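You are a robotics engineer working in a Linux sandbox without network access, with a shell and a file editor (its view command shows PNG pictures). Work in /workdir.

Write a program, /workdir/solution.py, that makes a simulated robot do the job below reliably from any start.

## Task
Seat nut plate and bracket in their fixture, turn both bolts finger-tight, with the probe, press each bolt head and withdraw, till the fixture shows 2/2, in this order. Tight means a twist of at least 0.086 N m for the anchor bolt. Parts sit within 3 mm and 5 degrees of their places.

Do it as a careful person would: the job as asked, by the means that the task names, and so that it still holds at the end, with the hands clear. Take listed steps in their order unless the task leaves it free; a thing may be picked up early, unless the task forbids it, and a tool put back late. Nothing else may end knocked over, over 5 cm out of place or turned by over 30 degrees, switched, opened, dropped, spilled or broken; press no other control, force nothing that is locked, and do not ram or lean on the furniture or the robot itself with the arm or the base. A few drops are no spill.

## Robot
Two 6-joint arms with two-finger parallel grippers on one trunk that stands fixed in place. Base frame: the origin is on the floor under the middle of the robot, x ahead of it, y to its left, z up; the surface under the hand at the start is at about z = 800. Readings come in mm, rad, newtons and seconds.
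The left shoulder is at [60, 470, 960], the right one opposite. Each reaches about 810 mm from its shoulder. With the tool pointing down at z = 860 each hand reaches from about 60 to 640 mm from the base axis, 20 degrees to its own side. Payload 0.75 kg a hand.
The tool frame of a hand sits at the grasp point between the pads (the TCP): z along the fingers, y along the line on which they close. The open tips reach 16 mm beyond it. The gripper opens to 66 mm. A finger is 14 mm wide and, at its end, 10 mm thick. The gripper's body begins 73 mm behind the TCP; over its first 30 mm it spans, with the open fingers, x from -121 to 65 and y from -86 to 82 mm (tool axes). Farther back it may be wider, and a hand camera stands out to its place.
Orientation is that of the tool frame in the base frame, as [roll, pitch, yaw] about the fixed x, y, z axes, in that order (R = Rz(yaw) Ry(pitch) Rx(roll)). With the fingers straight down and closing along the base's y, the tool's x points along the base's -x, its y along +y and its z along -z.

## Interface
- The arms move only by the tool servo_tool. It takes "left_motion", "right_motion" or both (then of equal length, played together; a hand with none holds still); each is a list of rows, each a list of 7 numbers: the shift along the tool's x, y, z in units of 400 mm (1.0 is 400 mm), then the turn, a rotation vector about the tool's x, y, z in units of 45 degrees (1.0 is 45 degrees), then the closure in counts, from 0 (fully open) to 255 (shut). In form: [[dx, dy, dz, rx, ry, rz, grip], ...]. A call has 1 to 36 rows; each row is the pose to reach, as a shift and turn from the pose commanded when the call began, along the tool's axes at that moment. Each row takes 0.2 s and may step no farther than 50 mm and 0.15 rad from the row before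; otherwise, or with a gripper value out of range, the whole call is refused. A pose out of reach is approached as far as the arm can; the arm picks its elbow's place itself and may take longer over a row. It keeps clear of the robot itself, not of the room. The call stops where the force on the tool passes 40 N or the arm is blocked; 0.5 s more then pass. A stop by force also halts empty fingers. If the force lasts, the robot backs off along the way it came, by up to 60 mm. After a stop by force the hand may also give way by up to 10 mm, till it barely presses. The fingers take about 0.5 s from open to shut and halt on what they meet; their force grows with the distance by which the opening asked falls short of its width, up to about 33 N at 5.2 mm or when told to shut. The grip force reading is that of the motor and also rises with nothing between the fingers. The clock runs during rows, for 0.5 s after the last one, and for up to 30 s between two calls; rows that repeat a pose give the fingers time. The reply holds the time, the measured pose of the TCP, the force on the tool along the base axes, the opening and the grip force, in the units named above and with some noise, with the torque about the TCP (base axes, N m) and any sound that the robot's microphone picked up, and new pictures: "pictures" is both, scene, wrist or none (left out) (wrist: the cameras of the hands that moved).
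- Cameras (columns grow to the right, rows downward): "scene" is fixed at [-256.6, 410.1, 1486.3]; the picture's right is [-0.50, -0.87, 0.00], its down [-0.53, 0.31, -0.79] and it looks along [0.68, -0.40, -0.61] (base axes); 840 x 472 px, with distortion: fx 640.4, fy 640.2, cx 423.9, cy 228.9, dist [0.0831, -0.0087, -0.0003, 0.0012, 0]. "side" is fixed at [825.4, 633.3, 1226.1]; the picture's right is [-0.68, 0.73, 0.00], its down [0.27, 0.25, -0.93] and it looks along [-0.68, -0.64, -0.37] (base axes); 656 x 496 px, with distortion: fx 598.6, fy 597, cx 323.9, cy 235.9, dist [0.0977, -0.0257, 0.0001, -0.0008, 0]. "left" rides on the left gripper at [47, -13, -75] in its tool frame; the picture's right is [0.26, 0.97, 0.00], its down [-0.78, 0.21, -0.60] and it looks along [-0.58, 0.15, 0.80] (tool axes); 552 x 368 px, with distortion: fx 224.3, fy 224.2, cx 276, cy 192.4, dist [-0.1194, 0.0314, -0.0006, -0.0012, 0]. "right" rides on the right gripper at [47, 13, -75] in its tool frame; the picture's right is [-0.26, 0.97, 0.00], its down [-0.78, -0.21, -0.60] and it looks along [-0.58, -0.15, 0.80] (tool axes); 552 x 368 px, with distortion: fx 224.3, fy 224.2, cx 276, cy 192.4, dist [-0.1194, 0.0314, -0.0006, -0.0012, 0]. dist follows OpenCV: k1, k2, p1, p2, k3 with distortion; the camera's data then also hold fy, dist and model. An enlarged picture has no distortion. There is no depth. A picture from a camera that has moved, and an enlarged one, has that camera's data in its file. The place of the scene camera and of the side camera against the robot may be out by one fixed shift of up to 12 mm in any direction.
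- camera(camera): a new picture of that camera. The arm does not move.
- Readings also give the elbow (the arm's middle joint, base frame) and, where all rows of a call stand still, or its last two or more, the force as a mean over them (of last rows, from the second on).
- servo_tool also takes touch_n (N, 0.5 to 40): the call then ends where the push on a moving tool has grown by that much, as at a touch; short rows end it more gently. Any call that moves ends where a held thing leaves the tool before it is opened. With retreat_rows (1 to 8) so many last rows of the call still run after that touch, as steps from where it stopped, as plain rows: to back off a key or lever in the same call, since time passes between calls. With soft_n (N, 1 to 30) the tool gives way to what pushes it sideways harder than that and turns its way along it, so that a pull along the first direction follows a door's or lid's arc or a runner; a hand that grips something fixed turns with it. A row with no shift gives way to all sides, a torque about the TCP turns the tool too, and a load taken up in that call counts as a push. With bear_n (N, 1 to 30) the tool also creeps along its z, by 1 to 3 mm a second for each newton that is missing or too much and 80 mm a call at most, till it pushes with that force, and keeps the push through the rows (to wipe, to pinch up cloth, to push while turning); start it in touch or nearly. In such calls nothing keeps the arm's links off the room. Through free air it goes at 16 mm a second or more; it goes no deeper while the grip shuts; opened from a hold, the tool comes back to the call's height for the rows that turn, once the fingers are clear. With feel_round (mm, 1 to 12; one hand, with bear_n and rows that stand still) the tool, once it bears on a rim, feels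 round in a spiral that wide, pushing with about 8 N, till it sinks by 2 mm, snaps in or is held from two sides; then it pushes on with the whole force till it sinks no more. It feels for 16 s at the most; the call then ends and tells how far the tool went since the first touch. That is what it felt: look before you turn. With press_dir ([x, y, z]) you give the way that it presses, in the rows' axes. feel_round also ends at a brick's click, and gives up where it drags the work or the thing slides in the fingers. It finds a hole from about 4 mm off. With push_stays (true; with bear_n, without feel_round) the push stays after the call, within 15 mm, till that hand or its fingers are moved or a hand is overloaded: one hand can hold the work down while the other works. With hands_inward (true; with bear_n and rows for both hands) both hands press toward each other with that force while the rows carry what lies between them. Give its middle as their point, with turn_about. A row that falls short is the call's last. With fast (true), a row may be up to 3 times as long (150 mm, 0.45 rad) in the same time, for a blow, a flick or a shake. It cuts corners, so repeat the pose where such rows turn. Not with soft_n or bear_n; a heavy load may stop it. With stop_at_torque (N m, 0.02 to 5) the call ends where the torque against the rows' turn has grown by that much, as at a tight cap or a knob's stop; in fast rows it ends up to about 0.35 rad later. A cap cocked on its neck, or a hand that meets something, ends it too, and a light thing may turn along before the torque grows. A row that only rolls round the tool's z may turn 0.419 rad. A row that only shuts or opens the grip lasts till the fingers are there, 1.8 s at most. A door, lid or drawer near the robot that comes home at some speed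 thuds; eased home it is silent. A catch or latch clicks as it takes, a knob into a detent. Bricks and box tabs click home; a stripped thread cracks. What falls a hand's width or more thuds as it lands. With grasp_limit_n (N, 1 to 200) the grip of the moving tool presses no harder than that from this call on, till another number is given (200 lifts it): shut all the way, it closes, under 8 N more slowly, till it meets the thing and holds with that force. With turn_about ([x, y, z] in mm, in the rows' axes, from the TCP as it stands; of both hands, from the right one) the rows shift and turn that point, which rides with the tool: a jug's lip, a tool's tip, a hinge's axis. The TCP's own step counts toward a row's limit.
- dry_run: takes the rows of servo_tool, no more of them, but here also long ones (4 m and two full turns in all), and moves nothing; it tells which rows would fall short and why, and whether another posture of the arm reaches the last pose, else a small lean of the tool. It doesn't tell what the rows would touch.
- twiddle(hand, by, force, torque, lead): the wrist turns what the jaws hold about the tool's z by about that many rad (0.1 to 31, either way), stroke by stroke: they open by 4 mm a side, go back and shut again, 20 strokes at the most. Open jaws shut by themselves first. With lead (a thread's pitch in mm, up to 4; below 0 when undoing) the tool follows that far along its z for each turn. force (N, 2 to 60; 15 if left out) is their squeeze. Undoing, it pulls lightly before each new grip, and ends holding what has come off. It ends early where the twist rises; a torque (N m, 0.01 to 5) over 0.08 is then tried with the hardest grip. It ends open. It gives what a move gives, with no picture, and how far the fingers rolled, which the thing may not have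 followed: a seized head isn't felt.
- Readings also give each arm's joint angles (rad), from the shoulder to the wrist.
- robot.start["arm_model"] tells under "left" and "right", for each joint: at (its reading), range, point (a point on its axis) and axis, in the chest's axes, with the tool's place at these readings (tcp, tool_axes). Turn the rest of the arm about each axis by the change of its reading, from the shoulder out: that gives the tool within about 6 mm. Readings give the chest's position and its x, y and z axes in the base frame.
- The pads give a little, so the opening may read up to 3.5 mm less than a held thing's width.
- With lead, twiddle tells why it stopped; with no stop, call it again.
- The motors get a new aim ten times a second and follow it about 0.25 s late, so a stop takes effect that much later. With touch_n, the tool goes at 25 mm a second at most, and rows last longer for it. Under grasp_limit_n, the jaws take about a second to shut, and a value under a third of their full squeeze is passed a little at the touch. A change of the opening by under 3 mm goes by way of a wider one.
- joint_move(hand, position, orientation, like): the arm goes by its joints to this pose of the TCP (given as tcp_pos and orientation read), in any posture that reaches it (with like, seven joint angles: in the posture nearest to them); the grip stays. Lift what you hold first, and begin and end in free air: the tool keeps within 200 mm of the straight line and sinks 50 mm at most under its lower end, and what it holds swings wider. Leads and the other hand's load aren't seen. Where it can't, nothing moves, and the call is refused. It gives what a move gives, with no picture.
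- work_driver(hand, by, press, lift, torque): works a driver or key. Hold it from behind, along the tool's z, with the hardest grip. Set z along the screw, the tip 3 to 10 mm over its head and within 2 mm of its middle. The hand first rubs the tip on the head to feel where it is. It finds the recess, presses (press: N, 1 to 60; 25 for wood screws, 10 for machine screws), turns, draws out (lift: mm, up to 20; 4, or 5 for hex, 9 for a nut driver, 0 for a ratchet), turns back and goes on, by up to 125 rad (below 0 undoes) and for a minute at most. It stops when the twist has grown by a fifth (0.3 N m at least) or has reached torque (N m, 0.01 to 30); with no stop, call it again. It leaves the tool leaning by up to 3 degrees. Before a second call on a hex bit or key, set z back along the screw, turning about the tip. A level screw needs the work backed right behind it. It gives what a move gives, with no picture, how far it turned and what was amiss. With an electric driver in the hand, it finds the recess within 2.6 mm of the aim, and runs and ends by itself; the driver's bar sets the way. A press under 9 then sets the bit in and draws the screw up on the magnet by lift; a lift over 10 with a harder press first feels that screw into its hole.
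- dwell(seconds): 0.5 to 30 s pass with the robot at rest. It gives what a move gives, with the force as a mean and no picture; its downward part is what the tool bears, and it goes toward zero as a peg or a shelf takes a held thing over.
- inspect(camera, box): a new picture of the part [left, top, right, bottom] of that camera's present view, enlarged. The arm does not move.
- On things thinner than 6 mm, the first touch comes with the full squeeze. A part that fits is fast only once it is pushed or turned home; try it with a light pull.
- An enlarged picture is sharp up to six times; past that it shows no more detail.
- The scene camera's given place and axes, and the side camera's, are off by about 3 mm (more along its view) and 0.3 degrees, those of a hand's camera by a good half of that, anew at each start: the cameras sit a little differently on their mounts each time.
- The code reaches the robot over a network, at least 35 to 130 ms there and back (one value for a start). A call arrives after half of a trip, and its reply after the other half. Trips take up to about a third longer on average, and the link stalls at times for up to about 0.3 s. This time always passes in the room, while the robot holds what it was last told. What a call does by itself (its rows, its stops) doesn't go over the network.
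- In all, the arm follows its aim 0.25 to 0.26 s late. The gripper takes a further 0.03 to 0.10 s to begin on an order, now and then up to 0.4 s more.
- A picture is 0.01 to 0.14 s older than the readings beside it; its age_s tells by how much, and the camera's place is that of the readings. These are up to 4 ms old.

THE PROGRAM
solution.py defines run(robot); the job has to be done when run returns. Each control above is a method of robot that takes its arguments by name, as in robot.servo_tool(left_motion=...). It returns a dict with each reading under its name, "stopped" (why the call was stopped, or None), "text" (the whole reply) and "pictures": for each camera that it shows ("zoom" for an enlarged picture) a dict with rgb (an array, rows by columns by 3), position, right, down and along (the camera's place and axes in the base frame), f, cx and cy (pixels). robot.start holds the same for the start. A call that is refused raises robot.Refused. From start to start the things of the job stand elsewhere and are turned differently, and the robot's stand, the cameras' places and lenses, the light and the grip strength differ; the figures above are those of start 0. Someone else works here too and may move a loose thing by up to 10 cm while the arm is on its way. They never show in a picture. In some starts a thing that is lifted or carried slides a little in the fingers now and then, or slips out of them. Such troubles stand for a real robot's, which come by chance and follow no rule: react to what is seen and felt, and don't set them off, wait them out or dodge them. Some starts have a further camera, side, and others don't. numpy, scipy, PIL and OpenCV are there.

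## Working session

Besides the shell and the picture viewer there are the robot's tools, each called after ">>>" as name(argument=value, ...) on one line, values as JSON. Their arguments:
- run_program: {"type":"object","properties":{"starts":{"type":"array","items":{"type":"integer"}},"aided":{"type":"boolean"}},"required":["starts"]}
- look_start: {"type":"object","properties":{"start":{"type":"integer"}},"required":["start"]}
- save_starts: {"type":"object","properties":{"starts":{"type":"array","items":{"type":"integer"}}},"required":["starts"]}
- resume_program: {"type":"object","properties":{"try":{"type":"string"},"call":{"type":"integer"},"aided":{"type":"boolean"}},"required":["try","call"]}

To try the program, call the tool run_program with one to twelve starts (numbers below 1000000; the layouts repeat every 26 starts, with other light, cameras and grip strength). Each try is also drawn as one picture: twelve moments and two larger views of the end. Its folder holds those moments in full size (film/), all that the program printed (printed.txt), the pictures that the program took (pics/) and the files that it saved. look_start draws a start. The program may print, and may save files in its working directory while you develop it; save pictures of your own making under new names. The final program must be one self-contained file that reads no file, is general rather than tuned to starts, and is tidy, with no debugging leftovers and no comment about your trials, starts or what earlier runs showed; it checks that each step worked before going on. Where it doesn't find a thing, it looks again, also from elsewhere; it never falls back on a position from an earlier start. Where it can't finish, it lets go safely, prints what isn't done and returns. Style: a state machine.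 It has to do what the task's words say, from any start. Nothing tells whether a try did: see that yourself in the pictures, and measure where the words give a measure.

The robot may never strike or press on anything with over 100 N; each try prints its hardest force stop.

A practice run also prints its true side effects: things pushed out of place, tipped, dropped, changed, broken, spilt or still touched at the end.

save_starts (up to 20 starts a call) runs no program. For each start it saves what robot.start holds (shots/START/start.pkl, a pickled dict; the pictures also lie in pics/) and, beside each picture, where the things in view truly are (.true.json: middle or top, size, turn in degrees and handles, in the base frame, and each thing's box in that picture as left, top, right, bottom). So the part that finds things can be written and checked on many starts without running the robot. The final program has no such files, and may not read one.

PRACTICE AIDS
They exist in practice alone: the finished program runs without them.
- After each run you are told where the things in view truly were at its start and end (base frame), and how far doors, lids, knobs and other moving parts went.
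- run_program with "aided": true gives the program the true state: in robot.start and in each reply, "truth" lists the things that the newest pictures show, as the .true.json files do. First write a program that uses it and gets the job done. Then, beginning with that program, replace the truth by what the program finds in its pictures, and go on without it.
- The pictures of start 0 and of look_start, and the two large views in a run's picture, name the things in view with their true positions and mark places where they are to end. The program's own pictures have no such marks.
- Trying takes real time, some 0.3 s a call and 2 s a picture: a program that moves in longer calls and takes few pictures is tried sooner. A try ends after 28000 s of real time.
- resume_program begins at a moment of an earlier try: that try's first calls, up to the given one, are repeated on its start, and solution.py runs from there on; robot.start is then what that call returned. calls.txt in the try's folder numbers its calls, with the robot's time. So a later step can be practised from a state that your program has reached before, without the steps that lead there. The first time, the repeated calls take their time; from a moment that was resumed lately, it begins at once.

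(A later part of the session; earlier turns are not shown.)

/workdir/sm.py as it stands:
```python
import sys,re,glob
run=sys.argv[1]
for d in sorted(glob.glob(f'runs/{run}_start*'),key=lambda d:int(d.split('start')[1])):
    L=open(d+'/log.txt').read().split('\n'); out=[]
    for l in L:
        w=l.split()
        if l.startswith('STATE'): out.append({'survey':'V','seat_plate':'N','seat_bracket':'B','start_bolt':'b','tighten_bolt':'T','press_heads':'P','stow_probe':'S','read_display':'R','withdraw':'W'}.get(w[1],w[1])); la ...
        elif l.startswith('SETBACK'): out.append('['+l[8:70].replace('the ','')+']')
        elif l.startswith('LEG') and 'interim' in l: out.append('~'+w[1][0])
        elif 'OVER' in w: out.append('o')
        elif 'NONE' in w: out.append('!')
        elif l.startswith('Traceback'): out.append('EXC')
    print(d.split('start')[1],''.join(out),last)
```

>>> run_program(starts=[52,59,60,62,66,78,68,69,71,75,76,77], aided=true)

```text
start 52: the program ran to its end; ended at 1458 s after 662 calls; force stops 0; side effects: none; picture: runs/042_start52/film.png
truly, at the start (base frame, mm): nut plate middle [358.0, 317.0, 807.0], turned -150.0 degrees; anchor bracket middle [468.0, 298.0, 819.0], turned -97.0 degrees; anchor bolt middle [328.0, -121.0, 813.0], turned -2.0 degrees; anchor bolt middle [259.0, 26.0, 811.0], turned 131.0 degrees; probe middle [456.0, 145.0, 890.0], turned -64.0 degrees; bracket fixture middle [358.0, 140.0, 844.0], turned -90.0 degrees; bolt block middle [305.0, -50.0, 811.0], turned -90.0 degrees; left nest clamp middle [605.0, 381.0, 882.0], turned to 0.0 degrees (shut 0.0, open 100.0); alignment pin middle [545.0, 450.0, 827.0], turned -70.0 degrees; alignment pin middle [545.0, 485.0, 827.0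], turned -90.0 degrees; flange bolt middle [545.0, 565.0, 826.0], turned -44.0 degrees; right nest clamp middle [605.0, -101.0, 882.0], turned to 0.0 degrees (shut 0.0, open 100.0); flange bolt middle [580.0, 565.0, 826.0], turned 25.0 degrees; shop rag middle [373.0, -292.0, 801.0]; right bench drawer middle [390.0, 100.0, 677.0], slid to 0.0 (shut 0.0, open 330.0); bolt tray middle [580.0, 610.0, 818.0], turned -90.0 degrees
truly, at the end (base frame, mm): nut plate middle [340.0, 140.0, 819.0], turned 90.0 degrees; anchor bracket middle [347.0, 140.0, 845.0], turned -90.0 degrees; anchor bolt middle [339.0, 110.0, 827.0], turned 27.0 degrees; anchor bolt middle [340.0, 170.0, 827.0], turned 125.0 degrees; probe middle [416.0, -50.0, 898.0], turned -114.0 degrees; bracket fixture middle [358.0, 140.0, 844.0], turned -90.0 degrees; shop rag middle [373.0, -292.0, 801.0]; alignment pin middle [545.0, 485.0, 827.0], turned -90.0 degrees; alignment pin middle [545.0, 450.0, 827.0], turned -70.0 degrees; flange bolt middle [545.0, 565.0, 826.0], turned -44.0 degrees; left nest clamp middle [605.0, 381.0, 882.0], turned to 0.0 degrees (shut 0.0, open 100.0); flange bolt middle [580.0, 565.0, 826.0], turned 25.0 degrees; bolt tray middle [580.0, 610.0, 818.0], turned -90.0 degrees; flange bolt middle [615.0, 610.0, 826.0], turned 71.0 degrees
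truly, parts that move: left nest clamp turns from 0 (shut) to 100 (open) degrees: 0 at the start, 0 to 0 on the way, 0 at the end; right nest clamp turns from 0 (shut) to 100 (open) degrees: 0 at the start, 0 to 0 on the way, 0 at the end; right bench drawer slides from 0 (shut) to 330 (open) mm: 0 at the start, 0 to 0 on the way, 0 at the end
The job is done.

start 59: the program ran to its end; ended at 2038 s after 718 calls; force stops 0; side effects: none; picture: runs/042_start59/film.png
truly, at the start (base frame, mm): nut plate middle [290.0, 150.0, 807.0], turned -119.0 degrees; anchor bracket middle [425.0, 177.0, 819.0], turned -80.0 degrees; anchor bolt middle [460.0, -270.0, 813.0], turned -118.0 degrees; anchor bolt middle [470.0, -161.0, 813.0], turned 127.0 degrees; probe middle [474.0, -98.0, 890.0], turned 59.0 degrees; bracket fixture middle [358.0, -60.0, 844.0], turned -90.0 degrees; bolt block middle [305.0, -250.0, 811.0], turned -90.0 degrees; left nest clamp middle [605.0, 181.0, 882.0], turned to 0.0 degrees (shut 0.0, open 100.0); alignment pin middle [545.0, 250.0, 827.0], turned -70.0 degrees; right bench drawer middle [390.0, -100.0, 677.0], slid to 0.0 (shut 0.0, open 330.0); alignment pin middle [545.0, 285.0, 827.0], turned -90.0 degrees; right nest clamp middle [605.0, -301.0, 882.0], turned to 0.0 degrees (shut 0.0, open 100.0); seat pan middle [629.0, -60.0, 843.0], turned -90.0 degrees
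truly, at the end (base frame, mm): nut plate middle [339.0, -61.0, 819.0], turned -90.0 degrees; anchor bracket middle [347.0, -60.0, 845.0], turned -90.0 degrees; anchor bolt middle [460.0, -270.0, 813.0], turned -118.0 degrees; anchor bolt middle [339.0, -30.0, 827.0], turned 30.0 degrees; probe middle [323.0, 160.0, 890.0], turned 134.0 degrees; bracket fixture middle [358.0, -60.0, 844.0], turned -90.0 degrees; right bench drawer middle [390.0, -100.0, 677.0], slid to 0.0 (shut 0.0, open 330.0); bolt block middle [305.0, -250.0, 811.0], turned -90.0 degrees; seat pan middle [629.0, -60.0, 843.0], turned -90.0 degrees; left nest clamp middle [605.0, 181.0, 882.0], turned to 0.0 degrees (shut 0.0, open 100.0); alignment pin middle [545.0, 250.0, 827.0], turned -70.0 degrees; flange bolt middle [545.0, 455.0, 826.0], turned -90.0 degrees; flange bolt middle [545.0, 410.0, 826.0], turned -67.0 degrees; alignment pin middle [545.0, 285.0, 827.0], turned -90.0 degrees; right nest clamp middle [605.0, -301.0, 882.0], turned to 0.0 degrees (shut 0.0, open 100.0); flange bolt middle [545.0, 365.0, 826.0], turned -44.0 degrees
truly, parts that move: left nest clamp turns from 0 (shut) to 100 (open) degrees: 0 at the start, 0 to 0 on the way, 0 at the end; right bench drawer slides from 0 (shut) to 330 (open) mm: 0 at the start, 0 to 0 on the way, 0 at the end; right nest clamp turns from 0 (shut) to 100 (open) degrees: 0 at the start, 0 to 0 on the way, 0 at the end; direction switch slides from 0 (shut) to 12 (open) mm: 0 at the start, 0 to 0 on the way, 0 at the end; test bolt turns from 0 (shut) to 790 (open) degrees: 0 at the start, 0 to 0 on the way, 0 at the end
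ABORT

start 60: the program ran to its end; ended at 1449 s after 623 calls; force stops 0; side effects: none; picture: runs/042_start60/film.png
truly, at the start (base frame, mm): nut plate middle [464.0, 53.0, 807.0], turned -68.0 degrees; anchor bracket middle [439.0, 385.0, 819.0], turned -122.0 degrees; anchor bolt middle [347.0, -28.0, 813.0], turned 18.0 degrees; anchor bolt middle [311.0, -172.0, 813.0], turned 66.0 degrees; probe middle [365.0, -121.0, 890.0], turned 139.0 degrees; bracket fixture middle [358.0, 140.0, 844.0], turned -90.0 degrees; bolt block middle [305.0, -50.0, 811.0], turned -90.0 degrees; shop rag middle [373.0, -292.0, 801.0]; right nest clamp middle [605.0, -101.0, 882.0], turned to 0.0 degrees (shut 0.0, open 100.0); seat pan middle [630.0, 140.0, 843.0], turned -90.0 degrees; right bench drawer middle [390.0, 100.0, 677.0], slid to 0.0 (shut 0.0, open 330.0); left nest clamp middle [605.0, 381.0, 882.0], turned to 0.0 degrees (shut 0.0, open 100.0); alignment pin middle [545.0, 450.0, 827.0], turned -70.0 degrees; battery pack middle [700.0, -230.0, 826.0], turned -90.0 degrees
truly, at the end (base frame, mm): nut plate middle [340.0, 140.0, 819.0], turned -90.0 degrees; anchor bracket middle [347.0, 140.0, 845.0], turned -90.0 degrees; anchor bolt middle [340.0, 170.0, 827.0], turned -150.0 degrees; anchor bolt middle [340.0, 110.0, 827.0], turned 143.0 degrees; probe middle [415.0, -51.0, 898.0], turned 139.0 degrees; bracket fixture middle [358.0, 140.0, 844.0], turned -90.0 degrees; shop rag middle [373.0, -292.0, 801.0]; alignment pin middle [545.0, 485.0, 827.0], turned -90.0 degrees; alignment pin middle [545.0, 450.0, 827.0], turned -70.0 degrees; flange bolt middle [545.0, 565.0, 826.0], turned -44.0 degrees; left nest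 clamp middle [605.0, 381.0, 882.0], turned to 0.0 degrees (shut 0.0, open 100.0); flange bolt middle [545.0, 610.0, 826.0], turned -67.0 degrees; flange bolt middle [580.0, 565.0, 826.0], turned 25.0 degrees; flange bolt middle [545.0, 655.0, 826.0], turned -90.0 degrees; flange bolt middle [580.0, 610.0, 826.0], turned 2.0 degrees; bolt tray middle [580.0, 610.0, 818.0], turned -90.0 degrees
truly, parts that move: right nest clamp turns from 0 (shut) to 100 (open) degrees: 0 at the start, 0 to 0 on the way, 0 at the end; right bench drawer slides from 0 (shut) to 330 (open) mm: 0 at the start, 0 to 0 on the way, 0 at the end; left nest clamp turns from 0 (shut) to 100 (open) degrees: 0 at the start, 0 to 0 on the way, 0 at the end
The job is done.

start 62: the program ran to its end; ended at 1169 s after 523 calls; force stops 0; side effects: none; picture: runs/042_start62/film.png
truly, at the start (base frame, mm): nut plate middle [332.0, 404.0, 807.0], turned 28.0 degrees; anchor bracket middle [449.0, 494.0, 819.0], turned -98.0 degrees; anchor bolt middle [462.0, 229.0, 813.0], turned 103.0 degrees; anchor bolt middle [366.0, 96.0, 813.0], turned -75.0 degrees; probe middle [307.0, -63.0, 890.0], turned -99.0 degrees; bracket fixture middle [358.0, 240.0, 844.0], turned -90.0 degrees; bolt block middle [305.0, 50.0, 811.0], turned -90.0 degrees; shop rag middle [373.0, -192.0, 801.0]; right nest clamp middle [605.0, -1.0, 882.0], turned to 0.0 degrees (shut 0.0, open 100.0); left nest clamp middle [605.0, 481.0, 882.0], turned to 0.0 degrees (shut 0.0, open 100.0); alignment pin middle [545.0, 550.0, 827.0], turned -70.0 degrees; alignment pin middle [545.0, 585.0, 827.0], turned -90.0 degrees; right bench drawer middle [390.0, 200.0, 677.0], slid to 0.0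 (shut 0.0, open 330.0); seat pan middle [630.0, 240.0, 843.0], turned -90.0 degrees
truly, at the end (base frame, mm): nut plate middle [340.0, 240.0, 819.0], turned -90.0 degrees; anchor bracket middle [347.0, 240.0, 845.0], turned -90.0 degrees; anchor bolt middle [340.0, 270.0, 827.0], turned 25.0 degrees; anchor bolt middle [340.0, 210.0, 827.0], turned -82.0 degrees; probe middle [416.0, 50.0, 898.0], turned -89.0 degrees; bracket fixture middle [358.0, 240.0, 844.0], turned -90.0 degrees; left nest clamp middle [605.0, 481.0, 882.0], turned to 0.0 degrees (shut 0.0, open 100.0); alignment pin middle [545.0, 550.0, 827.0], turned -70.0 degrees; alignment pin middle [545.0, 585.0, 827.0], turned -90.0 degrees; shop rag middle [373.0, -192.0, 801.0]; flange bolt middle [545.0, 665.0, 826.0], turned -44.0 degrees; flange bolt middle [545.0, 710.0, 826.0], turned -67.0 degrees; flange bolt middle [580.0, 665.0, 826.0], turned 25.0 degrees
truly, parts that move: right nest clamp turns from 0 (shut) to 100 (open) degrees: 0 at the start, 0 to 0 on the way, 0 at the end; left nest clamp turns from 0 (shut) to 100 (open) degrees: 0 at the start, 0 to 0 on the way, 0 at the end; right bench drawer slides from 0 (shut) to 330 (open) mm: 0 at the start, 0 to 0 on the way, 0 at the end
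The job is done.

start 66: the program ran to its end; ended at 1357 s after 613 calls; force stops 0; side effects: none; picture: runs/042_start66/film.png
truly, at the start (base frame, mm): nut plate middle [308.0, 349.0, 807.0], turned -112.0 degrees; anchor bracket middle [417.0, 396.0, 819.0], turned 107.0 degrees; anchor bolt middle [253.0, 160.0, 813.0], turned 20.0 degrees; anchor bolt middle [452.0, 4.0, 813.0], turned -130.0 degrees; probe middle [465.0, 63.0, 890.0], turned -162.0 degrees; bracket fixture middle [358.0, 140.0, 844.0], turned -90.0 degrees; shop rag middle [373.0, -292.0, 801.0]; battery charger plug middle [740.0, -380.0, 940.0], turned -90.0 degrees; battery charger middle [660.0, -340.0, 823.0], turned -90.0 degrees; left nest clamp middle [605.0, 381.0, 882.0], turned to 0.0 degrees (shut 0.0, open 100.0); alignment pin middle [545.0, 450.0, 827.0], turned -70.0 degrees; battery charger cord middle [710.0, -375.0, 828.0]; alignment pin middle [545.0, 485.0, 827.0], turned -90.0 degrees; flange bolt middle [545.0, 565.0, 826.0], turned -44.0 degrees; flange bolt middle [545.0, 610.0, 826.0], turned -67.0 degrees; flange bolt middle [580.0, 565.0, 826.0], turned 25.0 degrees
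truly, at the end (base frame, mm): nut plate middle [340.0, 140.0, 819.0], turned -91.0 degrees; anchor bracket middle [347.0, 140.0, 845.0], turned -90.0 degrees; anchor bolt middle [340.0, 170.0, 827.0], turned 27.0 degrees; anchor bolt middle [340.0, 110.0, 827.0], turned 177.0 degrees; probe middle [416.0, -50.0, 898.0], turned -161.0 degrees; bracket fixture middle [358.0, 140.0, 844.0], turned -90.0 degrees; shop rag middle [373.0, -292.0, 801.0]; alignment pin middle [545.0, 485.0, 827.0], turned -90.0 degrees; alignment pin middle [545.0, 450.0, 827.0], turned -70.0 degrees; flange bolt middle [545.0, 565.0, 826.0], turned -44.0 degrees; flange bolt middle [545.0, 610.0, 826.0], turned -67.0 degrees; left nest clamp middle [605.0, 381.0, 882.0], turned to 0.0 degrees (shut 0.0, open 100.0); flange bolt middle [580.0, 565.0, 826.0], turned 25.0 degrees; flange bolt middle [545.0, 655.0, 826.0], turned -90.0 degrees; flange bolt middle [580.0, 610.0, 826.0], turned 2.0 degrees; bolt tray middle [580.0, 610.0, 818.0], turned -90.0 degrees
truly, parts that move: left nest clamp turns from 0 (shut) to 100 (open) degrees: 0 at the start, 0 to 0 on the way, 0 at the end; right nest clamp turns from 0 (shut) to 100 (open) degrees: 0 at the start, 0 to 0 on the way, 0 at the end; right bench drawer slides from 0 (shut) to 330 (open) mm: 0 at the start, 0 to 0 on the way, 0 at the end
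The job is done.

start 78: the program ran to its end; ended at 2033 s after 762 calls; force stops 0; side effects: none; picture: runs/042_start78/film.png
truly, at the start (base frame, mm): nut plate middle [358.0, 317.0, 807.0], turned -150.0 degrees; anchor bracket middle [468.0, 298.0, 819.0], turned -97.0 degrees; anchor bolt middle [328.0, -121.0, 813.0], turned -2.0 degrees; anchor bolt middle [259.0, 26.0, 811.0], turned 131.0 degrees; probe middle [456.0, 145.0, 890.0], turned -64.0 degrees; bracket fixture middle [358.0, 140.0, 844.0], turned -90.0 degrees; bolt block middle [305.0, -50.0, 811.0], turned -90.0 degrees; left nest clamp middle [605.0, 381.0, 882.0], turned to 0.0 degrees (shut 0.0, open 100.0); alignment pin middle [545.0, 450.0, 827.0], turned -70.0 degrees; alignment pin middle [545.0, 485.0, 827.0], turned -90.0 degrees; flange bolt middle [545.0, 565.0, 826.0], turned -44.0 degrees; right nest clamp middle [605.0, -101.0, 882.0], turned to 0.0 degrees (shut 0.0, open 100.0); flange bolt middle [580.0, 565.0, 826.0], turned 25.0 degrees; shop rag middle [373.0, -292.0, 801.0]; flange bolt middle [545.0, 610.0, 826.0], turned -67.0 degrees; flange bolt middle [580.0, 610.0, 826.0], turned 2.0 degrees
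truly, at the end (base frame, mm): nut plate middle [340.0, 139.0, 819.0], turned 90.0 degrees; anchor bracket middle [347.0, 140.0, 845.0], turned -90.0 degrees; anchor bolt middle [328.0, -121.0, 813.0], turned -2.0 degrees; anchor bolt middle [340.0, 168.0, 827.0], turned 164.0 degrees; probe middle [325.0, 519.0, 890.0], turned -54.0 degrees; bracket fixture middle [358.0, 140.0, 844.0], turned -90.0 degrees; right bench drawer middle [390.0, 100.0, 677.0], slid to 0.0 (shut 0.0, open 330.0); bolt block middle [305.0, -50.0, 811.0], turned -90.0 degrees; seat pan middle [630.0, 140.0, 843.0], turned -90.0 degrees; left nest clamp middle [605.0, 381.0, 882.0], turned to 0.0 degrees (shut 0.0, open 100.0); alignment pin middle [545.0, 450.0, 827.0], turned -70.0 degrees; shop rag middle [373.0, -292.0, 801.0]; right nest clamp middle [605.0, -101.0, 882.0], turned to 0.0 degrees (shut 0.0, open 100.0); alignment pin middle [545.0, 485.0, 827.0], turned -90.0 degrees; flange bolt middle [545.0, 565.0, 826.0], turned -44.0 degrees
truly, parts that move: left nest clamp turns from 0 (shut) to 100 (open) degrees: 0 at the start, 0 to 0 on the way, 0 at the end; right nest clamp turns from 0 (shut) to 100 (open) degrees: 0 at the start, 0 to 0 on the way, 0 at the end; right bench drawer slides from 0 (shut) to 330 (open) mm: 0 at the start, 0 to 0 on the way, 0 at the end
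ABORT

start 68: the program ran to its end; ended at 1602 s after 711 calls; force stops 0; side effects: none; picture: runs/042_start68/film.png
truly, at the start (base frame, mm): nut plate middle [353.0, -47.0, 807.0], turned -178.0 degrees; anchor bracket middle [478.0, 80.0, 819.0], turned -68.0 degrees; anchor bolt middle [526.0, -250.0, 813.0], turned -132.0 degrees; anchor bolt middle [535.0, -395.0, 813.0], turned -67.0 degrees; probe middle [311.0, -243.0, 890.0], turned -2.0 degrees; bracket fixture middle [408.0, -210.0, 844.0], turned -90.0 degrees; direction switch middle [664.0, 540.0, 1075.0], slid to 0.0 (shut 0.0, open 12.0); cordless nutrunner middle [670.0, 570.0, 953.0], turned -90.0 degrees; battery pack middle [670.0, 570.0, 1119.0], turned -90.0 degrees; test bolt middle [650.0, 425.0, 856.0], turned to 0.0 degrees (shut 0.0, open 790.0); nutrunner trigger middle [697.0, 570.0, 1013.0], slid to -0.0 (shut 0.0, open 6.0); flange bolt middle [595.0, 305.0, 826.0], turned -90.0 degrees; bolt block middle [355.0, -400.0, 811.0], turned -90.0 degrees; flange bolt middle [630.0, 305.0, 826.0], turned -21.0 degrees; flange bolt middle [595.0, 260.0, 826.0], turned -67.0 degrees; flange bolt middle [630.0, 260.0, 826.0], turned 2.0 degrees
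truly, at the end (base frame, mm): nut plate middle [390.0, -210.0, 819.0], turned -91.0 degrees; anchor bracket middle [397.0, -210.0, 845.0], turned -90.0 degrees; anchor bolt middle [390.0, -180.0, 827.0], turned 127.0 degrees; anchor bolt middle [390.0, -240.0, 827.0], turned -67.0 degrees; probe middle [466.0, -399.0, 898.0], turned -27.0 degrees; bracket fixture middle [408.0, -210.0, 844.0], turned -90.0 degrees; bolt block middle [355.0, -400.0, 811.0], turned -90.0 degrees; shop rag middle [423.0, -642.0, 801.0]; direction switch middle [664.0, 540.0, 1075.0], slid to 0.0 (shut 0.0, open 12.0); battery pack middle [670.0, 570.0, 1119.0], turned -90.0 degrees; right nest clamp middle [655.0, -451.0, 882.0], turned to 0.0 degrees (shut 0.0, open 100.0); cordless nutrunner middle [670.0, 570.0, 953.0], turned -90.0 degrees; nutrunner trigger middle [697.0, 570.0, 1013.0], slid to -0.0 (shut 0.0, open 6.0); test bolt middle [650.0, 425.0, 856.0], turned to 0.0 degrees (shut 0.0, open 790.0); flange bolt middle [595.0, 305.0, 826.0], turned -90.0 degrees
truly, parts that move: direction switch slides from 0 (shut) to 12 (open) mm: 0 at the start, 0 to 0 on the way, 0 at the end; test bolt turns from 0 (shut) to 790 (open) degrees: 0 at the start, 0 to 0 on the way, 0 at the end; nutrunner trigger slides from 0 (shut) to 6 (open) mm: -0 at the start, -0 to -0 on the way, -0 at the end; left nest clamp turns from 0 (shut) to 100 (open) degrees: 0 at the start, 0 to 0 on the way, 0 at the end; right nest clamp turns from 0 (shut) to 100 (open) degrees: 0 at the start, 0 to 0 on the way, 0 at the end; right bench drawer slides from 0 (shut) to 330 (open) mm: 0 at the start, 0 to 0 on the way, 0 at the end
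The job is done.

start 69: the program ran to its end; ended at 2117 s after 714 calls; force stops 0; side effects: none; picture: runs/042_start69/film.png
truly, at the start (base frame, mm): nut plate middle [412.0, 238.0, 807.0], turned 52.0 degrees; anchor bracket middle [537.0, 215.0, 819.0], turned -80.0 degrees; anchor bolt middle [446.0, -197.0, 813.0], turned 21.0 degrees; anchor bolt middle [422.0, 52.0, 813.0], turned 50.0 degrees; probe middle [517.0, -156.0, 876.0], turned 92.0 degrees; bracket fixture middle [458.0, -60.0, 844.0], turned -90.0 degrees; bolt block middle [405.0, -250.0, 811.0], turned -90.0 degrees; right bench drawer middle [490.0, -100.0, 677.0], slid to 0.0 (shut 0.0, open 330.0); shop rag middle [473.0, -492.0, 801.0]; right nest clamp middle [705.0, -301.0, 882.0], turned to 0.0 degrees (shut 0.0, open 100.0)
truly, at the end (base frame, mm): nut plate middle [440.0, -60.0, 819.0], turned 90.0 degrees; anchor bracket middle [447.0, -60.0, 845.0], turned -90.0 degrees; anchor bolt middle [446.0, -197.0, 813.0], turned 21.0 degrees; anchor bolt middle [440.0, -30.0, 836.0], turned 162.0 degrees; probe middle [568.0, -323.0, 890.0], turned -57.0 degrees; bracket fixture middle [458.0, -60.0, 844.0], turned -90.0 degrees; right bench drawer middle [490.0, -100.0, 677.0], slid to 0.0 (shut 0.0, open 330.0); bolt block middle [405.0, -250.0, 811.0], turned -90.0 degrees; seat pan middle [729.0, -60.0, 843.0], turned -90.0 degrees; left nest clamp middle [705.0, 181.0, 882.0], turned to 0.0 degrees (shut 0.0, open 100.0); alignment pin middle [645.0, 250.0, 827.0], turned -70.0 degrees; alignment pin middle [645.0, 285.0, 827.0], turned -90.0 degrees; flange bolt middle [645.0, 455.0, 826.0], turned -90.0 degrees; flange bolt middle [645.0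, 365.0, 826.0], turned -44.0 degrees; flange bolt middle [645.0, 410.0, 826.0], turned -67.0 degrees
truly, parts that move: right bench drawer slides from 0 (shut) to 330 (open) mm: 0 at the start, 0 to 0 on the way, 0 at the end; right nest clamp turns from 0 (shut) to 100 (open) degrees: 0 at the start, 0 to 0 on the way, 0 at the end; left nest clamp turns from 0 (shut) to 100 (open) degrees: 0 at the start, 0 to 0 on the way, 0 at the end; direction switch slides from 0 (shut) to 12 (open) mm: 0 at the start, 0 to 0 on the way, 0 at the end; test bolt turns from 0 (shut) to 790 (open) degrees: 0 at the start, 0 to 0 on the way, 0 at the end; nutrunner trigger slides from 0 (shut) to 6 (open) mm: -0 at the start, -0 to -0 on the way, -0 at the end
ABORT

start 71: the program ran to its end; ended at 1305 s after 590 calls; force stops 0; side effects: none; picture: runs/042_start71/film.png
truly, at the start (base frame, mm): nut plate middle [420.0, 19.0, 807.0], turned -5.0 degrees; anchor bracket middle [352.0, 180.0, 819.0], turned -65.0 degrees; anchor bolt middle [504.0, -119.0, 813.0], turned -30.0 degrees; anchor bolt middle [373.0, -415.0, 813.0], turned -83.0 degrees; probe middle [270.0, -16.0, 890.0], turned 58.0 degrees; bracket fixture middle [357.0, -160.0, 844.0], turned -90.0 degrees; bolt block middle [305.0, -350.0, 811.0], turned -90.0 degrees; left nest clamp middle [605.0, 81.0, 882.0], turned to 0.0 degrees (shut 0.0, open 100.0); alignment pin middle [545.0, 150.0, 827.0], turned -70.0 degrees; alignment pin middle [545.0, 185.0, 827.0], turned -90.0 degrees; flange bolt middle [545.0, 265.0, 826.0], turned -44.0 degrees; seat pan middle [629.0, -160.0, 843.0], turned -90.0 degrees; right bench drawer middle [390.0, -200.0, 677.0], slid to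 0.0 (shut 0.0, open 330.0); right nest clamp middle [605.0, -401.0, 882.0], turned to 0.0 degrees (shut 0.0, open 100.0); flange bolt middle [580.0, 265.0, 826.0], turned 25.0 degrees; flange bolt middle [545.0, 310.0, 826.0], turned -67.0 degrees
truly, at the end (base frame, mm): nut plate middle [339.0, -161.0, 819.0], turned -90.0 degrees; anchor bracket middle [347.0, -160.0, 845.0], turned -90.0 degrees; anchor bolt middle [339.0, -131.0, 827.0], turned 26.0 degrees; anchor bolt middle [340.0, -191.0, 827.0], turned -25.0 degrees; probe middle [414.0, -350.0, 898.0], turned 57.0 degrees; bracket fixture middle [357.0, -160.0, 844.0], turned -90.0 degrees; bolt block middle [305.0, -350.0, 811.0], turned -90.0 degrees; shop rag middle [373.0, -592.0, 801.0]; direction switch middle [614.0, 590.0, 1075.0], slid to 0.0 (shut 0.0, open 12.0); battery pack middle [620.0, 620.0, 1119.0], turned -90.0 degrees; cordless nutrunner middle [620.0, 620.0, 953.0], turned -90.0 degrees; flange bolt middle [545.0, 355.0, 826.0], turned -90.0 degrees; right nest clamp middle [605.0, -401.0, 882.0], turned to 0.0 degrees (shut 0.0, open 100.0); test bolt middle [600.0, 475.0, 856.0], turned to 0.0 degrees (shut 0.0, open 790.0); nutrunner trigger middle [647.0, 620.0, 1013.0], slid to -0.0 (shut 0.0, open 6.0); flange bolt middle [545.0, 310.0, 826.0], turned -67.0 degrees
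truly, parts that move: left nest clamp turns from 0 (shut) to 100 (open) degrees: 0 at the start, 0 to 0 on the way, 0 at the end; right bench drawer slides from 0 (shut) to 330 (open) mm: 0 at the start, 0 to 0 on the way, 0 at the end; right nest clamp turns from 0 (shut) to 100 (open) degrees: 0 at the start, 0 to 0 on the way, 0 at the end; direction switch slides from 0 (shut) to 12 (open) mm: 0 at the start, 0 to 0 on the way, 0 at the end; test bolt turns from 0 (shut) to 790 (open) degrees: 0 at the start, 0 to 0 on the way, 0 at the end; nutrunner trigger slides from 0 (shut) to 6 (open) mm: -0 at the start, -0 to -0 on the way, -0 at the end
The job is done.

start 75: the program ran to its end; ended at 1312 s after 631 calls; force stops 6, the hardest at 40 N; side effects: none; picture: runs/042_start75/film.png
truly, at the start (base frame, mm): nut plate middle [328.0, 297.0, 807.0], turned 122.0 degrees; anchor bracket middle [478.0, 253.0, 819.0], turned 91.0 degrees; anchor bolt middle [345.0, 208.0, 813.0], turned -105.0 degrees; anchor bolt middle [504.0, -106.0, 813.0], turned -56.0 degrees; probe middle [440.0, -177.0, 890.0], turned -106.0 degrees; bracket fixture middle [358.0, 90.0, 844.0], turned -90.0 degrees; bolt block middle [305.0, -100.0, 811.0], turned -90.0 degrees; left nest clamp middle [605.0, 331.0, 882.0], turned to 0.0 degrees (shut 0.0, open 100.0); shop rag middle [373.0, -342.0, 801.0]; seat pan middle [629.0, 90.0, 843.0], turned -90.0 degrees; alignment pin middle [545.0, 400.0, 827.0], turned -70.0 degrees; right bench drawer middle [390.0, 50.0, 677.0], slid to 0.0 (shut 0.0, open 330.0)
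truly, at the end (base frame, mm): nut plate middle [340.0, 90.0, 819.0], turned 89.0 degrees; anchor bracket middle [347.0, 90.0, 845.0], turned -90.0 degrees; anchor bolt middle [340.0, 120.0, 827.0], turned -135.0 degrees; anchor bolt middle [340.0, 60.0, 827.0], turned -21.0 degrees; probe middle [416.0, -101.0, 898.0], turned 78.0 degrees; bracket fixture middle [358.0, 90.0, 844.0], turned -90.0 degrees; shop rag middle [373.0, -342.0, 801.0]; flange bolt middle [545.0, 515.0, 826.0], turned -44.0 degrees; flange bolt middle [545.0, 560.0, 826.0], turned -67.0 degrees; alignment pin middle [545.0, 435.0, 827.0], turned -90.0 degrees; alignment pin middle [545.0, 400.0, 827.0], turned -70.0 degrees; flange bolt middle [545.0, 605.0, 826.0], turned -90.0 degrees; flange bolt middle [580.0, 515.0, 826.0], turned 25.0 degrees; flange bolt middle [580.0, 560.0, 826.0], turned 2.0 degrees; left nest clamp middle [605.0, 331.0, 882.0], turned to 0.0 degrees (shut 0.0, open 100.0); bolt tray middle [580.0, 560.0, 818.0], turned -90.0 degrees
truly, parts that move: left nest clamp turns from 0 (shut) to 100 (open) degrees: 0 at the start, 0 to 0 on the way, 0 at the end; right bench drawer slides from 0 (shut) to 330 (open) mm: 0 at the start, 0 to 0 on the way, 0 at the end; right nest clamp turns from 0 (shut) to 100 (open) degrees: 0 at the start, 0 to 0 on the way, 0 at the end
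The job is done.

start 76: the program ran to its end; ended at 1406 s after 701 calls; force stops 0; side effects: none; picture: runs/042_start76/film.png
truly, at the start (base frame, mm): nut plate middle [390.0, 210.0, 807.0], turned -28.0 degrees; anchor bracket middle [518.0, 365.0, 819.0], turned -131.0 degrees; anchor bolt middle [461.0, -87.0, 813.0], turned 143.0 degrees; anchor bolt middle [391.0, -240.0, 818.0], turned -102.0 degrees; probe middle [562.0, 177.0, 890.0], turned -16.0 degrees; bracket fixture middle [458.0, 40.0, 844.0], turned -90.0 degrees; bolt block middle [415.0, -198.0, 811.0], turned -108.0 degrees; right bench drawer middle [490.0, 0.0, 677.0], slid to 0.0 (shut 0.0, open 330.0)
truly, at the end (base frame, mm): nut plate middle [440.0, 40.0, 819.0], turned -90.0 degrees; anchor bracket middle [447.0, 40.0, 845.0], turned -90.0 degrees; anchor bolt middle [440.0, 70.0, 827.0], turned -175.0 degrees; anchor bolt middle [440.0, 10.0, 827.0], turned -21.0 degrees; probe middle [514.0, -149.0, 898.0], turned -44.0 degrees; bracket fixture middle [458.0, 40.0, 844.0], turned -90.0 degrees; shop rag middle [473.0, -392.0, 801.0]; bolt block middle [415.0, -197.0, 811.0], turned -108.0 degrees; flange bolt middle [645.0, 465.0, 826.0], turned -44.0 degrees
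truly, parts that move: right bench drawer slides from 0 (shut) to 330 (open) mm: 0 at the start, 0 to 0 on the way, 0 at the end; right nest clamp turns from 0 (shut) to 100 (open) degrees: 0 at the start, 0 to 0 on the way, 0 at the end; left nest clamp turns from 0 (shut) to 100 (open) degrees: 0 at the start, 0 to 0 on the way, 0 at the end
The job is done.

start 77: the program ran to its end; ended at 1332 s after 631 calls; force stops 0; side effects: none; picture: runs/042_start77/film.png
truly, at the start (base frame, mm): nut plate middle [378.0, 289.0, 807.0], turned 177.0 degrees; anchor bracket middle [310.0, 493.0, 819.0], turned -75.0 degrees; anchor bolt middle [482.0, 184.0, 813.0], turned 62.0 degrees; anchor bolt middle [387.0, -144.0, 813.0], turned 130.0 degrees; probe middle [461.0, 133.0, 878.0], turned -81.0 degrees; bracket fixture middle [358.0, 140.0, 844.0], turned -90.0 degrees; bolt block middle [305.0, -50.0, 811.0], turned -90.0 degrees; left nest clamp middle [605.0, 381.0, 882.0], turned to 0.0 degrees (shut 0.0, open 100.0); right nest clamp middle [605.0, -101.0, 882.0], turned to 0.0 degrees (shut 0.0, open 100.0); alignment pin middle [545.0, 450.0, 827.0], turned -70.0 degrees; alignment pin middle [545.0, 485.0, 827.0], turned -90.0 degrees; shop rag middle [373.0, -292.0, 801.0]; right bench drawer middle [390.0, 100.0, 677.0], slid to 0.0 (shut 0.0, open 330.0); flange bolt middle [545.0, 565.0, 826.0], turned -44.0 degrees; flange bolt middle [580.0, 565.0, 826.0], turned 25.0 degrees; flange bolt middle [545.0, 610.0, 826.0], turned -67.0 degrees
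truly, at the end (base frame, mm): nut plate middle [340.0, 140.0, 819.0], turned 90.0 degrees; anchor bracket middle [347.0, 140.0, 845.0], turned -90.0 degrees; anchor bolt middle [341.0, 170.0, 827.0], turned 25.0 degrees; anchor bolt middle [340.0, 110.0, 827.0], turned 159.0 degrees; probe middle [415.0, -51.0, 898.0], turned -152.0 degrees; bracket fixture middle [358.0, 140.0, 844.0], turned -90.0 degrees; shop rag middle [373.0, -292.0, 801.0]; alignment pin middle [545.0, 485.0, 827.0], turned -90.0 degrees; alignment pin middle [545.0, 450.0, 827.0], turned -70.0 degrees; flange bolt middle [545.0, 565.0, 826.0], turned -44.0 degrees; flange bolt middle [545.0, 610.0, 826.0], turned -67.0 degrees; left nest clamp middle [605.0, 381.0, 882.0], turned to 0.0 degrees (shut 0.0, open 100.0); flange bolt middle [580.0, 565.0, 826.0], turned 25.0 degrees; flange bolt middle [545.0, 655.0, 826.0], turned -90.0 degrees; flange bolt middle [580.0, 610.0, 826.0], turned 2.0 degrees; bolt tray middle [580.0, 610.0, 818.0], turned -90.0 degrees
truly, parts that move: left nest clamp turns from 0 (shut) to 100 (open) degrees: 0 at the start, 0 to 0 on the way, 0 at the end; right nest clamp turns from 0 (shut) to 100 (open) degrees: 0 at the start, 0 to 0 on the way, 0 at the end; right bench drawer slides from 0 (shut) to 330 (open) mm: 0 at the start, 0 to 0 on the way, 0 at the end
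The job is done.
```

```bash
cd /workdir; cp -r src src_042; python sm.py 042; for s in 59 78 69; do echo "=== $s"; grep -v " fit \| gap \|settle\|stroke\|SWING\|STAND\| TEXT " runs/042_start$s/log.txt | grep -n "STATE\|SETBACK\|LEG\|LOCATED\|FORCED\|HOLE\|SCAN\|SITS" | cut -c1-200 | tail -32; done
```

```text
52 VNNB~p![left arm stopped in row 12 (left hand): held thing lef]BBb~s[left arm stopped in row 11 (left hand): held thing lef]bobTbobTPS!SRW ['661', '80']
59 VN[forced drop]N~nNBBB!!!!!!!!![bracket could not be gripped as it has to be]BB!!!!!!!!!![bracket could not be gripped as it has to be]BBbobT[first bolt does not get tight]T ['681', '98']
60 VNNB[forced drop]BBbobTbooobTPSSRW ['622', '76']
62 VNNBBb[forced drop]bobTbobTPSSRW ['522', '68']
66 VNNBBbobTbobTPS!SRW ['612', '73']
68 VNNB~b[forced drop]B!Bb[first bolt is not where it was]b~f~fobTTbobTPSSRW ['710', '80']
69 VN[nut plate does not go down]NNB[bracket is not where it was]BBBb[forced drop]b[first bolt is nowhere to be seen]b[fingers missed first bolt]bob[right arm stopped in row 2 (right hand): held thing le]b[first bolt does not show between fingers]bobTT ['705', '100']
71 VNNNB~bBbobTbobTPSSRW ['589', '73']
75 VNNBBbobTb~p[left arm stopped in row 10 (left hand): force on t]b[left arm stopped in row 4 (left hand): force on to]b[left arm stopped in row 9 (left hand): force on to]b[left arm stopped in row 10 (left hand): force on t]b[left arm stopped in row 20 (left hand): force on t]b[left arm stopped in row 7 (left hand): force on to]b[probe does not show between fingers]booobTPSSRW ['630', '69']
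76 VNNB[forced drop]BBboooobTboooooobTPS!~pSRW ['700', '76']
77 VN~p[forced drop]NNBBbobTbobTPS!SRW ['630', '70']
78 VN[forced drop]N!!!!!!NB~pBb~sobT[second bolt does not get tight]T[second bolt does not get tight]T[second bolt does not get tight]T ['730', '98']
=== 59
160:LEG NONE 3.4s
163:LOCATED bracket [346.  -65.1 846. ] tilt 1.6 TRUE ([347.0, -59.0, 845.0], -90.0, 1) 6 calls 33s
164:LEG NONE 5.3s
167:LOCATED bracket [347.1 -65.7 845.8] tilt 2.7 TRUE ([348.0, -60.0, 845.0], -90.0, 2) 6 calls 36s
168:LEG NONE 4.4s
171:LOCATED bracket [349.2 -64.1 846.6] tilt 10.7 TRUE ([350.0, -60.0, 846.0], -90.0, 10) 6 calls 36s
172:LEG NONE 4.8s
175:LOCATED bracket [346.5 -65.  846.2] tilt 3.2 TRUE ([348.0, -59.0, 845.0], -90.0, 2) 6 calls 40s
176:LEG NONE 4.8s
179:LOCATED bracket [347.8 -63.8 846.2] tilt 5.8 TRUE ([349.0, -59.0, 846.0], -90.0, 6) 6 calls 31s
180:LEG NONE 4.7s
183:LOCATED bracket [349.8 -65.1 847. ] tilt 12.6 TRUE ([351.0, -60.0, 846.0], -90.0, 13) 6 calls 36s
184:LEG NONE 3.4s
187:LOCATED bracket [345.7 -65.5 845.9] tilt 1.7 TRUE ([347.0, -60.0, 845.0], -90.0, 1) 6 calls 50s
188:LEG NONE 7.1s
189:SETBACK the bracket could not be gripped as it has to be
190:STATE seat_bracket 526 86 min
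193:LOCATED bracket [349.7 -64.1 846.8] tilt 12.5 TRUE ([351.0, -59.0, 846.0], -90.0, 13) 6 calls 42s
194:SITS bracket 10.942183853275003 [-0.06  0.39  2.41 -1.41 12.28 -0.15]
195:STATE seat_bracket 544 87 min
198:LOCATED bracket [345.7 -65.4 845.8] tilt 1.8 TRUE ([347.0, -60.0, 845.0], -90.0, 1) 6 calls 41s
199:SITS bracket 2.3266686538453274 [-0.51 -0.41  0.99  0.21  1.53  0.31]
200:STATE start_bolt 550 88 min
201:HOLE first bolt [ 127.04 -132.17   -0.49] 0.211641003689956 ([470.0, -161.0, 813.0], 127.0, 0)
202:LEG first bolt right cost 0.1  w 16 at [ 0.  0. 36.] lean 0/0 1.3s
211:STATE start_bolt 585 90 min
212:HOLE first bolt [ 1.3   0.56 14.4 ] 0.6031277146347409 ([340.0, -30.0, 827.0], 150.0, 1)
213:STATE tighten_bolt 594 90 min
214:HOLE first bolt [ 1.3   0.56 14.4 ] 0.6031277146347409 ([340.0, -30.0, 827.0], 150.0, 1)
216:SETBACK the first bolt does not get tight
217:STATE tighten_bolt 681 98 min
218:HOLE first bolt [-0.08  1.48 14.18] 0.48016450777537206 ([339.0, -29.0, 827.0], -150.0, 1)
=== 78
113:   SCAN nut plate [([352, 271, 815], 0.87, 0.94), ([352, 271, 816], 0.87, 0.94), ([353, 271, 815], 0.87, 0.94), ([352, 271, 816], 0.86, 0.94), ([354, 271, 813], 0.85, 0.95)]
116:LOCATED nut plate [353.4 272.6 819.3] tilt 8.0 TRUE ([361.0, 277.0, 814.0], 87.0, 172) 10 calls 61s
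117:LEG nut plate left cost 0.4  w 23.8 at [-0.  0. 20.] lean 8/0 0.9s
124:STATE seat_plate 291 61 min
128:LOCATED nut plate [331.5 142.3 817.7] tilt 2.9 TRUE ([340.0, 140.0, 819.0], 90.0, 180) 9 calls 66s
129:SITS nut plate 1.3256109892883208 [ 0.    1.11 -1.22  0.46  2.8   0.18]
130:STATE seat_bracket 300 62 min
131:SITS bracket 205.84662552955413 [120.17 157.45 -26.19   0.25   0.14  -6.6 ]
132:LEG probe left cost 0.3 interim w 34 at [ -0.  -0. 150.] lean 0/0 19.1s
141:LOCATED probe [315.2 520.4 890. ] tilt 0.0 TRUE ([325.0, 519.0, 890.0], -54.0, 0) 4 calls 25s
142:LEG bracket left cost 7.0  w 3 at [30.  0. 38.] lean 0/0 9.1s
151:STATE seat_bracket 364 68 min
155:LOCATED bracket [338.8 141.5 845.6] tilt 1.0 TRUE ([347.0, 140.0, 845.0], -90.0, 1) 10 calls 93s
156:SITS bracket 1.744247132240477 [0.08 0.18 0.78 0.35 0.94 0.18]
157:STATE start_bolt 374 69 min
158:HOLE second bolt [ -92.61 -145.94  -18.1 ] 110.77584136245319 ([259.0, 26.0, 811.0], 131.0, 112)
159:LEG second bolt left cost 13.3 interim w 16 at [13. -0. 26.] lean 16/29 35.8s
169:LOCATED second bolt [352.4 319.  809.7] tilt 64.7 TRUE ([363.0, 318.0, 809.0], -58.0, 66) 4 calls 33s
170:LEG second bolt left cost 5.2  w 16 at [ 5. -1. 37.] lean 32/33 0.3s
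182:STATE start_bolt 441 75 min
183:HOLE second bolt [ 0.08  0.13 14.78] 0.4091862373918912 ([340.0, 170.0, 827.0], -127.0, 1)
184:STATE tighten_bolt 450 75 min
185:HOLE second bolt [ 0.08  0.13 14.78] 0.4091862373918912 ([340.0, 170.0, 827.0], -127.0, 1)
187:SETBACK the second bolt does not get tight
188:STATE tighten_bolt 529 82 min
189:HOLE second bolt [ 0.05  0.12 14.39] 0.3533829993132046 ([340.0, 169.0, 827.0], -78.0, 1)
191:SETBACK the second bolt does not get tight
192:STATE tighten_bolt 628 91 min
193:HOLE second bolt [-0.4  -0.35 14.23] 0.23457062314765745 ([339.0, 169.0, 827.0], -16.0, 1)
195:SETBACK the second bolt does not get tight
196:STATE tighten_bolt 730 98 min
197:HOLE second bolt [ 0.17 -0.71 14.36] 0.3787264856302846 ([340.0, 169.0, 827.0], 44.0, 1)
=== 69
135:   SCAN first bolt [([391, -81, 820], 0.36, 1.0), ([478, -46, 881], 0.35, 0.96), ([391, -85, 819], 0.33, 0.97), ([393, -24, 815], 0.33, 0.9), ([391, -21, 818], 0.3, 1.0)]
138:   SCAN first bolt [([394, -55, 810], 0.41, 0.86), ([394, -62, 816], 0.41, 0.89), ([392, -68, 820], 0.38, 1.0), ([392, -93, 817], 0.33, 0.98), ([417, 24, 824], 0.28, 0.81)]
141:   SCAN first bolt [([393, -32, 818], 0.4, 0.98), ([395, -50, 821], 0.37, 1.0), ([393, -29, 815], 0.36, 0.72), ([491, -77, 889], 0.33, 0.91), ([393, -28, 816], 0.32, 0.94)]
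144:   SCAN first bolt [([394, 44, 819], 0.48, 1.0), ([446, 33, 817], 0.36, 0.77), ([391, -78, 815], 0.35, 0.93), ([458, 33, 817], 0.35, 0.83), ([449, 33, 816], 0.35, 0.77)]
149:   SCAN first bolt [([406, -16, 822], 0.44, 0.75), ([403, -18, 822], 0.42, 0.79), ([393, -93, 814], 0.37, 0.9), ([606, 395, 810], 0.37, 1.0), ([606, 218, 816], 0.36, 1.0)]
152:LOCATED first bolt [417.   -9.4 839.1] tilt 61.9 TRUE ([424.0, -10.0, 838.0], 48.0, 65) 67 calls 483s
153:HOLE first bolt [-28.39  23.05  19.25] 61.887046000728134 ([424.0, -10.0, 838.0], 48.0, 65)
154:LEG first bolt left cost 4.9  w 16 at [-3. -3. 38.] lean 32/30 0.3s
156:SETBACK the fingers missed the first bolt
157:STATE start_bolt 472 79 min
161:LOCATED first bolt [436.2  -9.  839.1] tilt 59.7 TRUE ([443.0, -10.0, 838.0], 46.0, 66) 10 calls 58s
162:HOLE first bolt [ 4.21 30.99 19.67] 59.713160123864874 ([443.0, -10.0, 838.0], 46.0, 66)
163:LEG first bolt left cost 11.6  w 22 at [-5.  2. 27.] lean 32/28 49.0s
174:STATE start_bolt 533 85 min
179:LOCATED first bolt [439.4 -29.7 836.7] tilt 39.6 TRUE ([446.0, -31.0, 835.0], -60.0, 43) 14 calls 114s
180:HOLE first bolt [13.14 -2.4  20.3 ] 39.620408196421785 ([446.0, -31.0, 835.0], -60.0, 43)
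181:LEG first bolt right cost 8.1  w 16 at [-6.  7. 34.] lean 16/55 70.2s
183:SETBACK the right arm stopped in row 2 (right hand): the held thing left the tool; the commanded pose is now the measured one
184:STATE start_bolt 571 89 min
185:HOLE first bolt [10.61 -2.88 20.15] 40.490553446966125 ([446.0, -30.0, 835.0], -56.0, 43)
186:LEG first bolt right cost 8.1  w 16 at [-6.  8. 34.] lean 16/56 70.3s
187:SETBACK the first bolt does not show between the fingers
188:STATE start_bolt 596 92 min
201:LOCATED first bolt [418.7 126.3 809.6] tilt 65.1 TRUE ([423.0, 125.0, 809.0], -27.0, 65) 9 calls 78s
202:LEG first bolt left cost 5.8  w 16 at [-8. -2. 35.] lean 16/49 0.2s
209:STATE start_bolt 657 97 min
210:HOLE first bolt [ 0.26  0.12 23.03] 0.25904635981689966 ([440.0, -30.0, 836.0], 162.0, 0)
211:STATE tighten_bolt 669 97 min
212:HOLE first bolt [ 0.26  0.12 23.03] 0.25904635981689966 ([440.0, -30.0, 836.0], 162.0, 0)
223:LOCATED probe [ 564.8 -321.1  889.9] tilt 0.2 TRUE ([568.0, -323.0, 890.0], -57.0, 0) 4 calls 21s
224:STATE tighten_bolt 705 100 min
225:HOLE first bolt [ 0.19  0.15 22.54] 0.014920419040061812 ([440.0, -30.0, 836.0], 162.0, 0)
```

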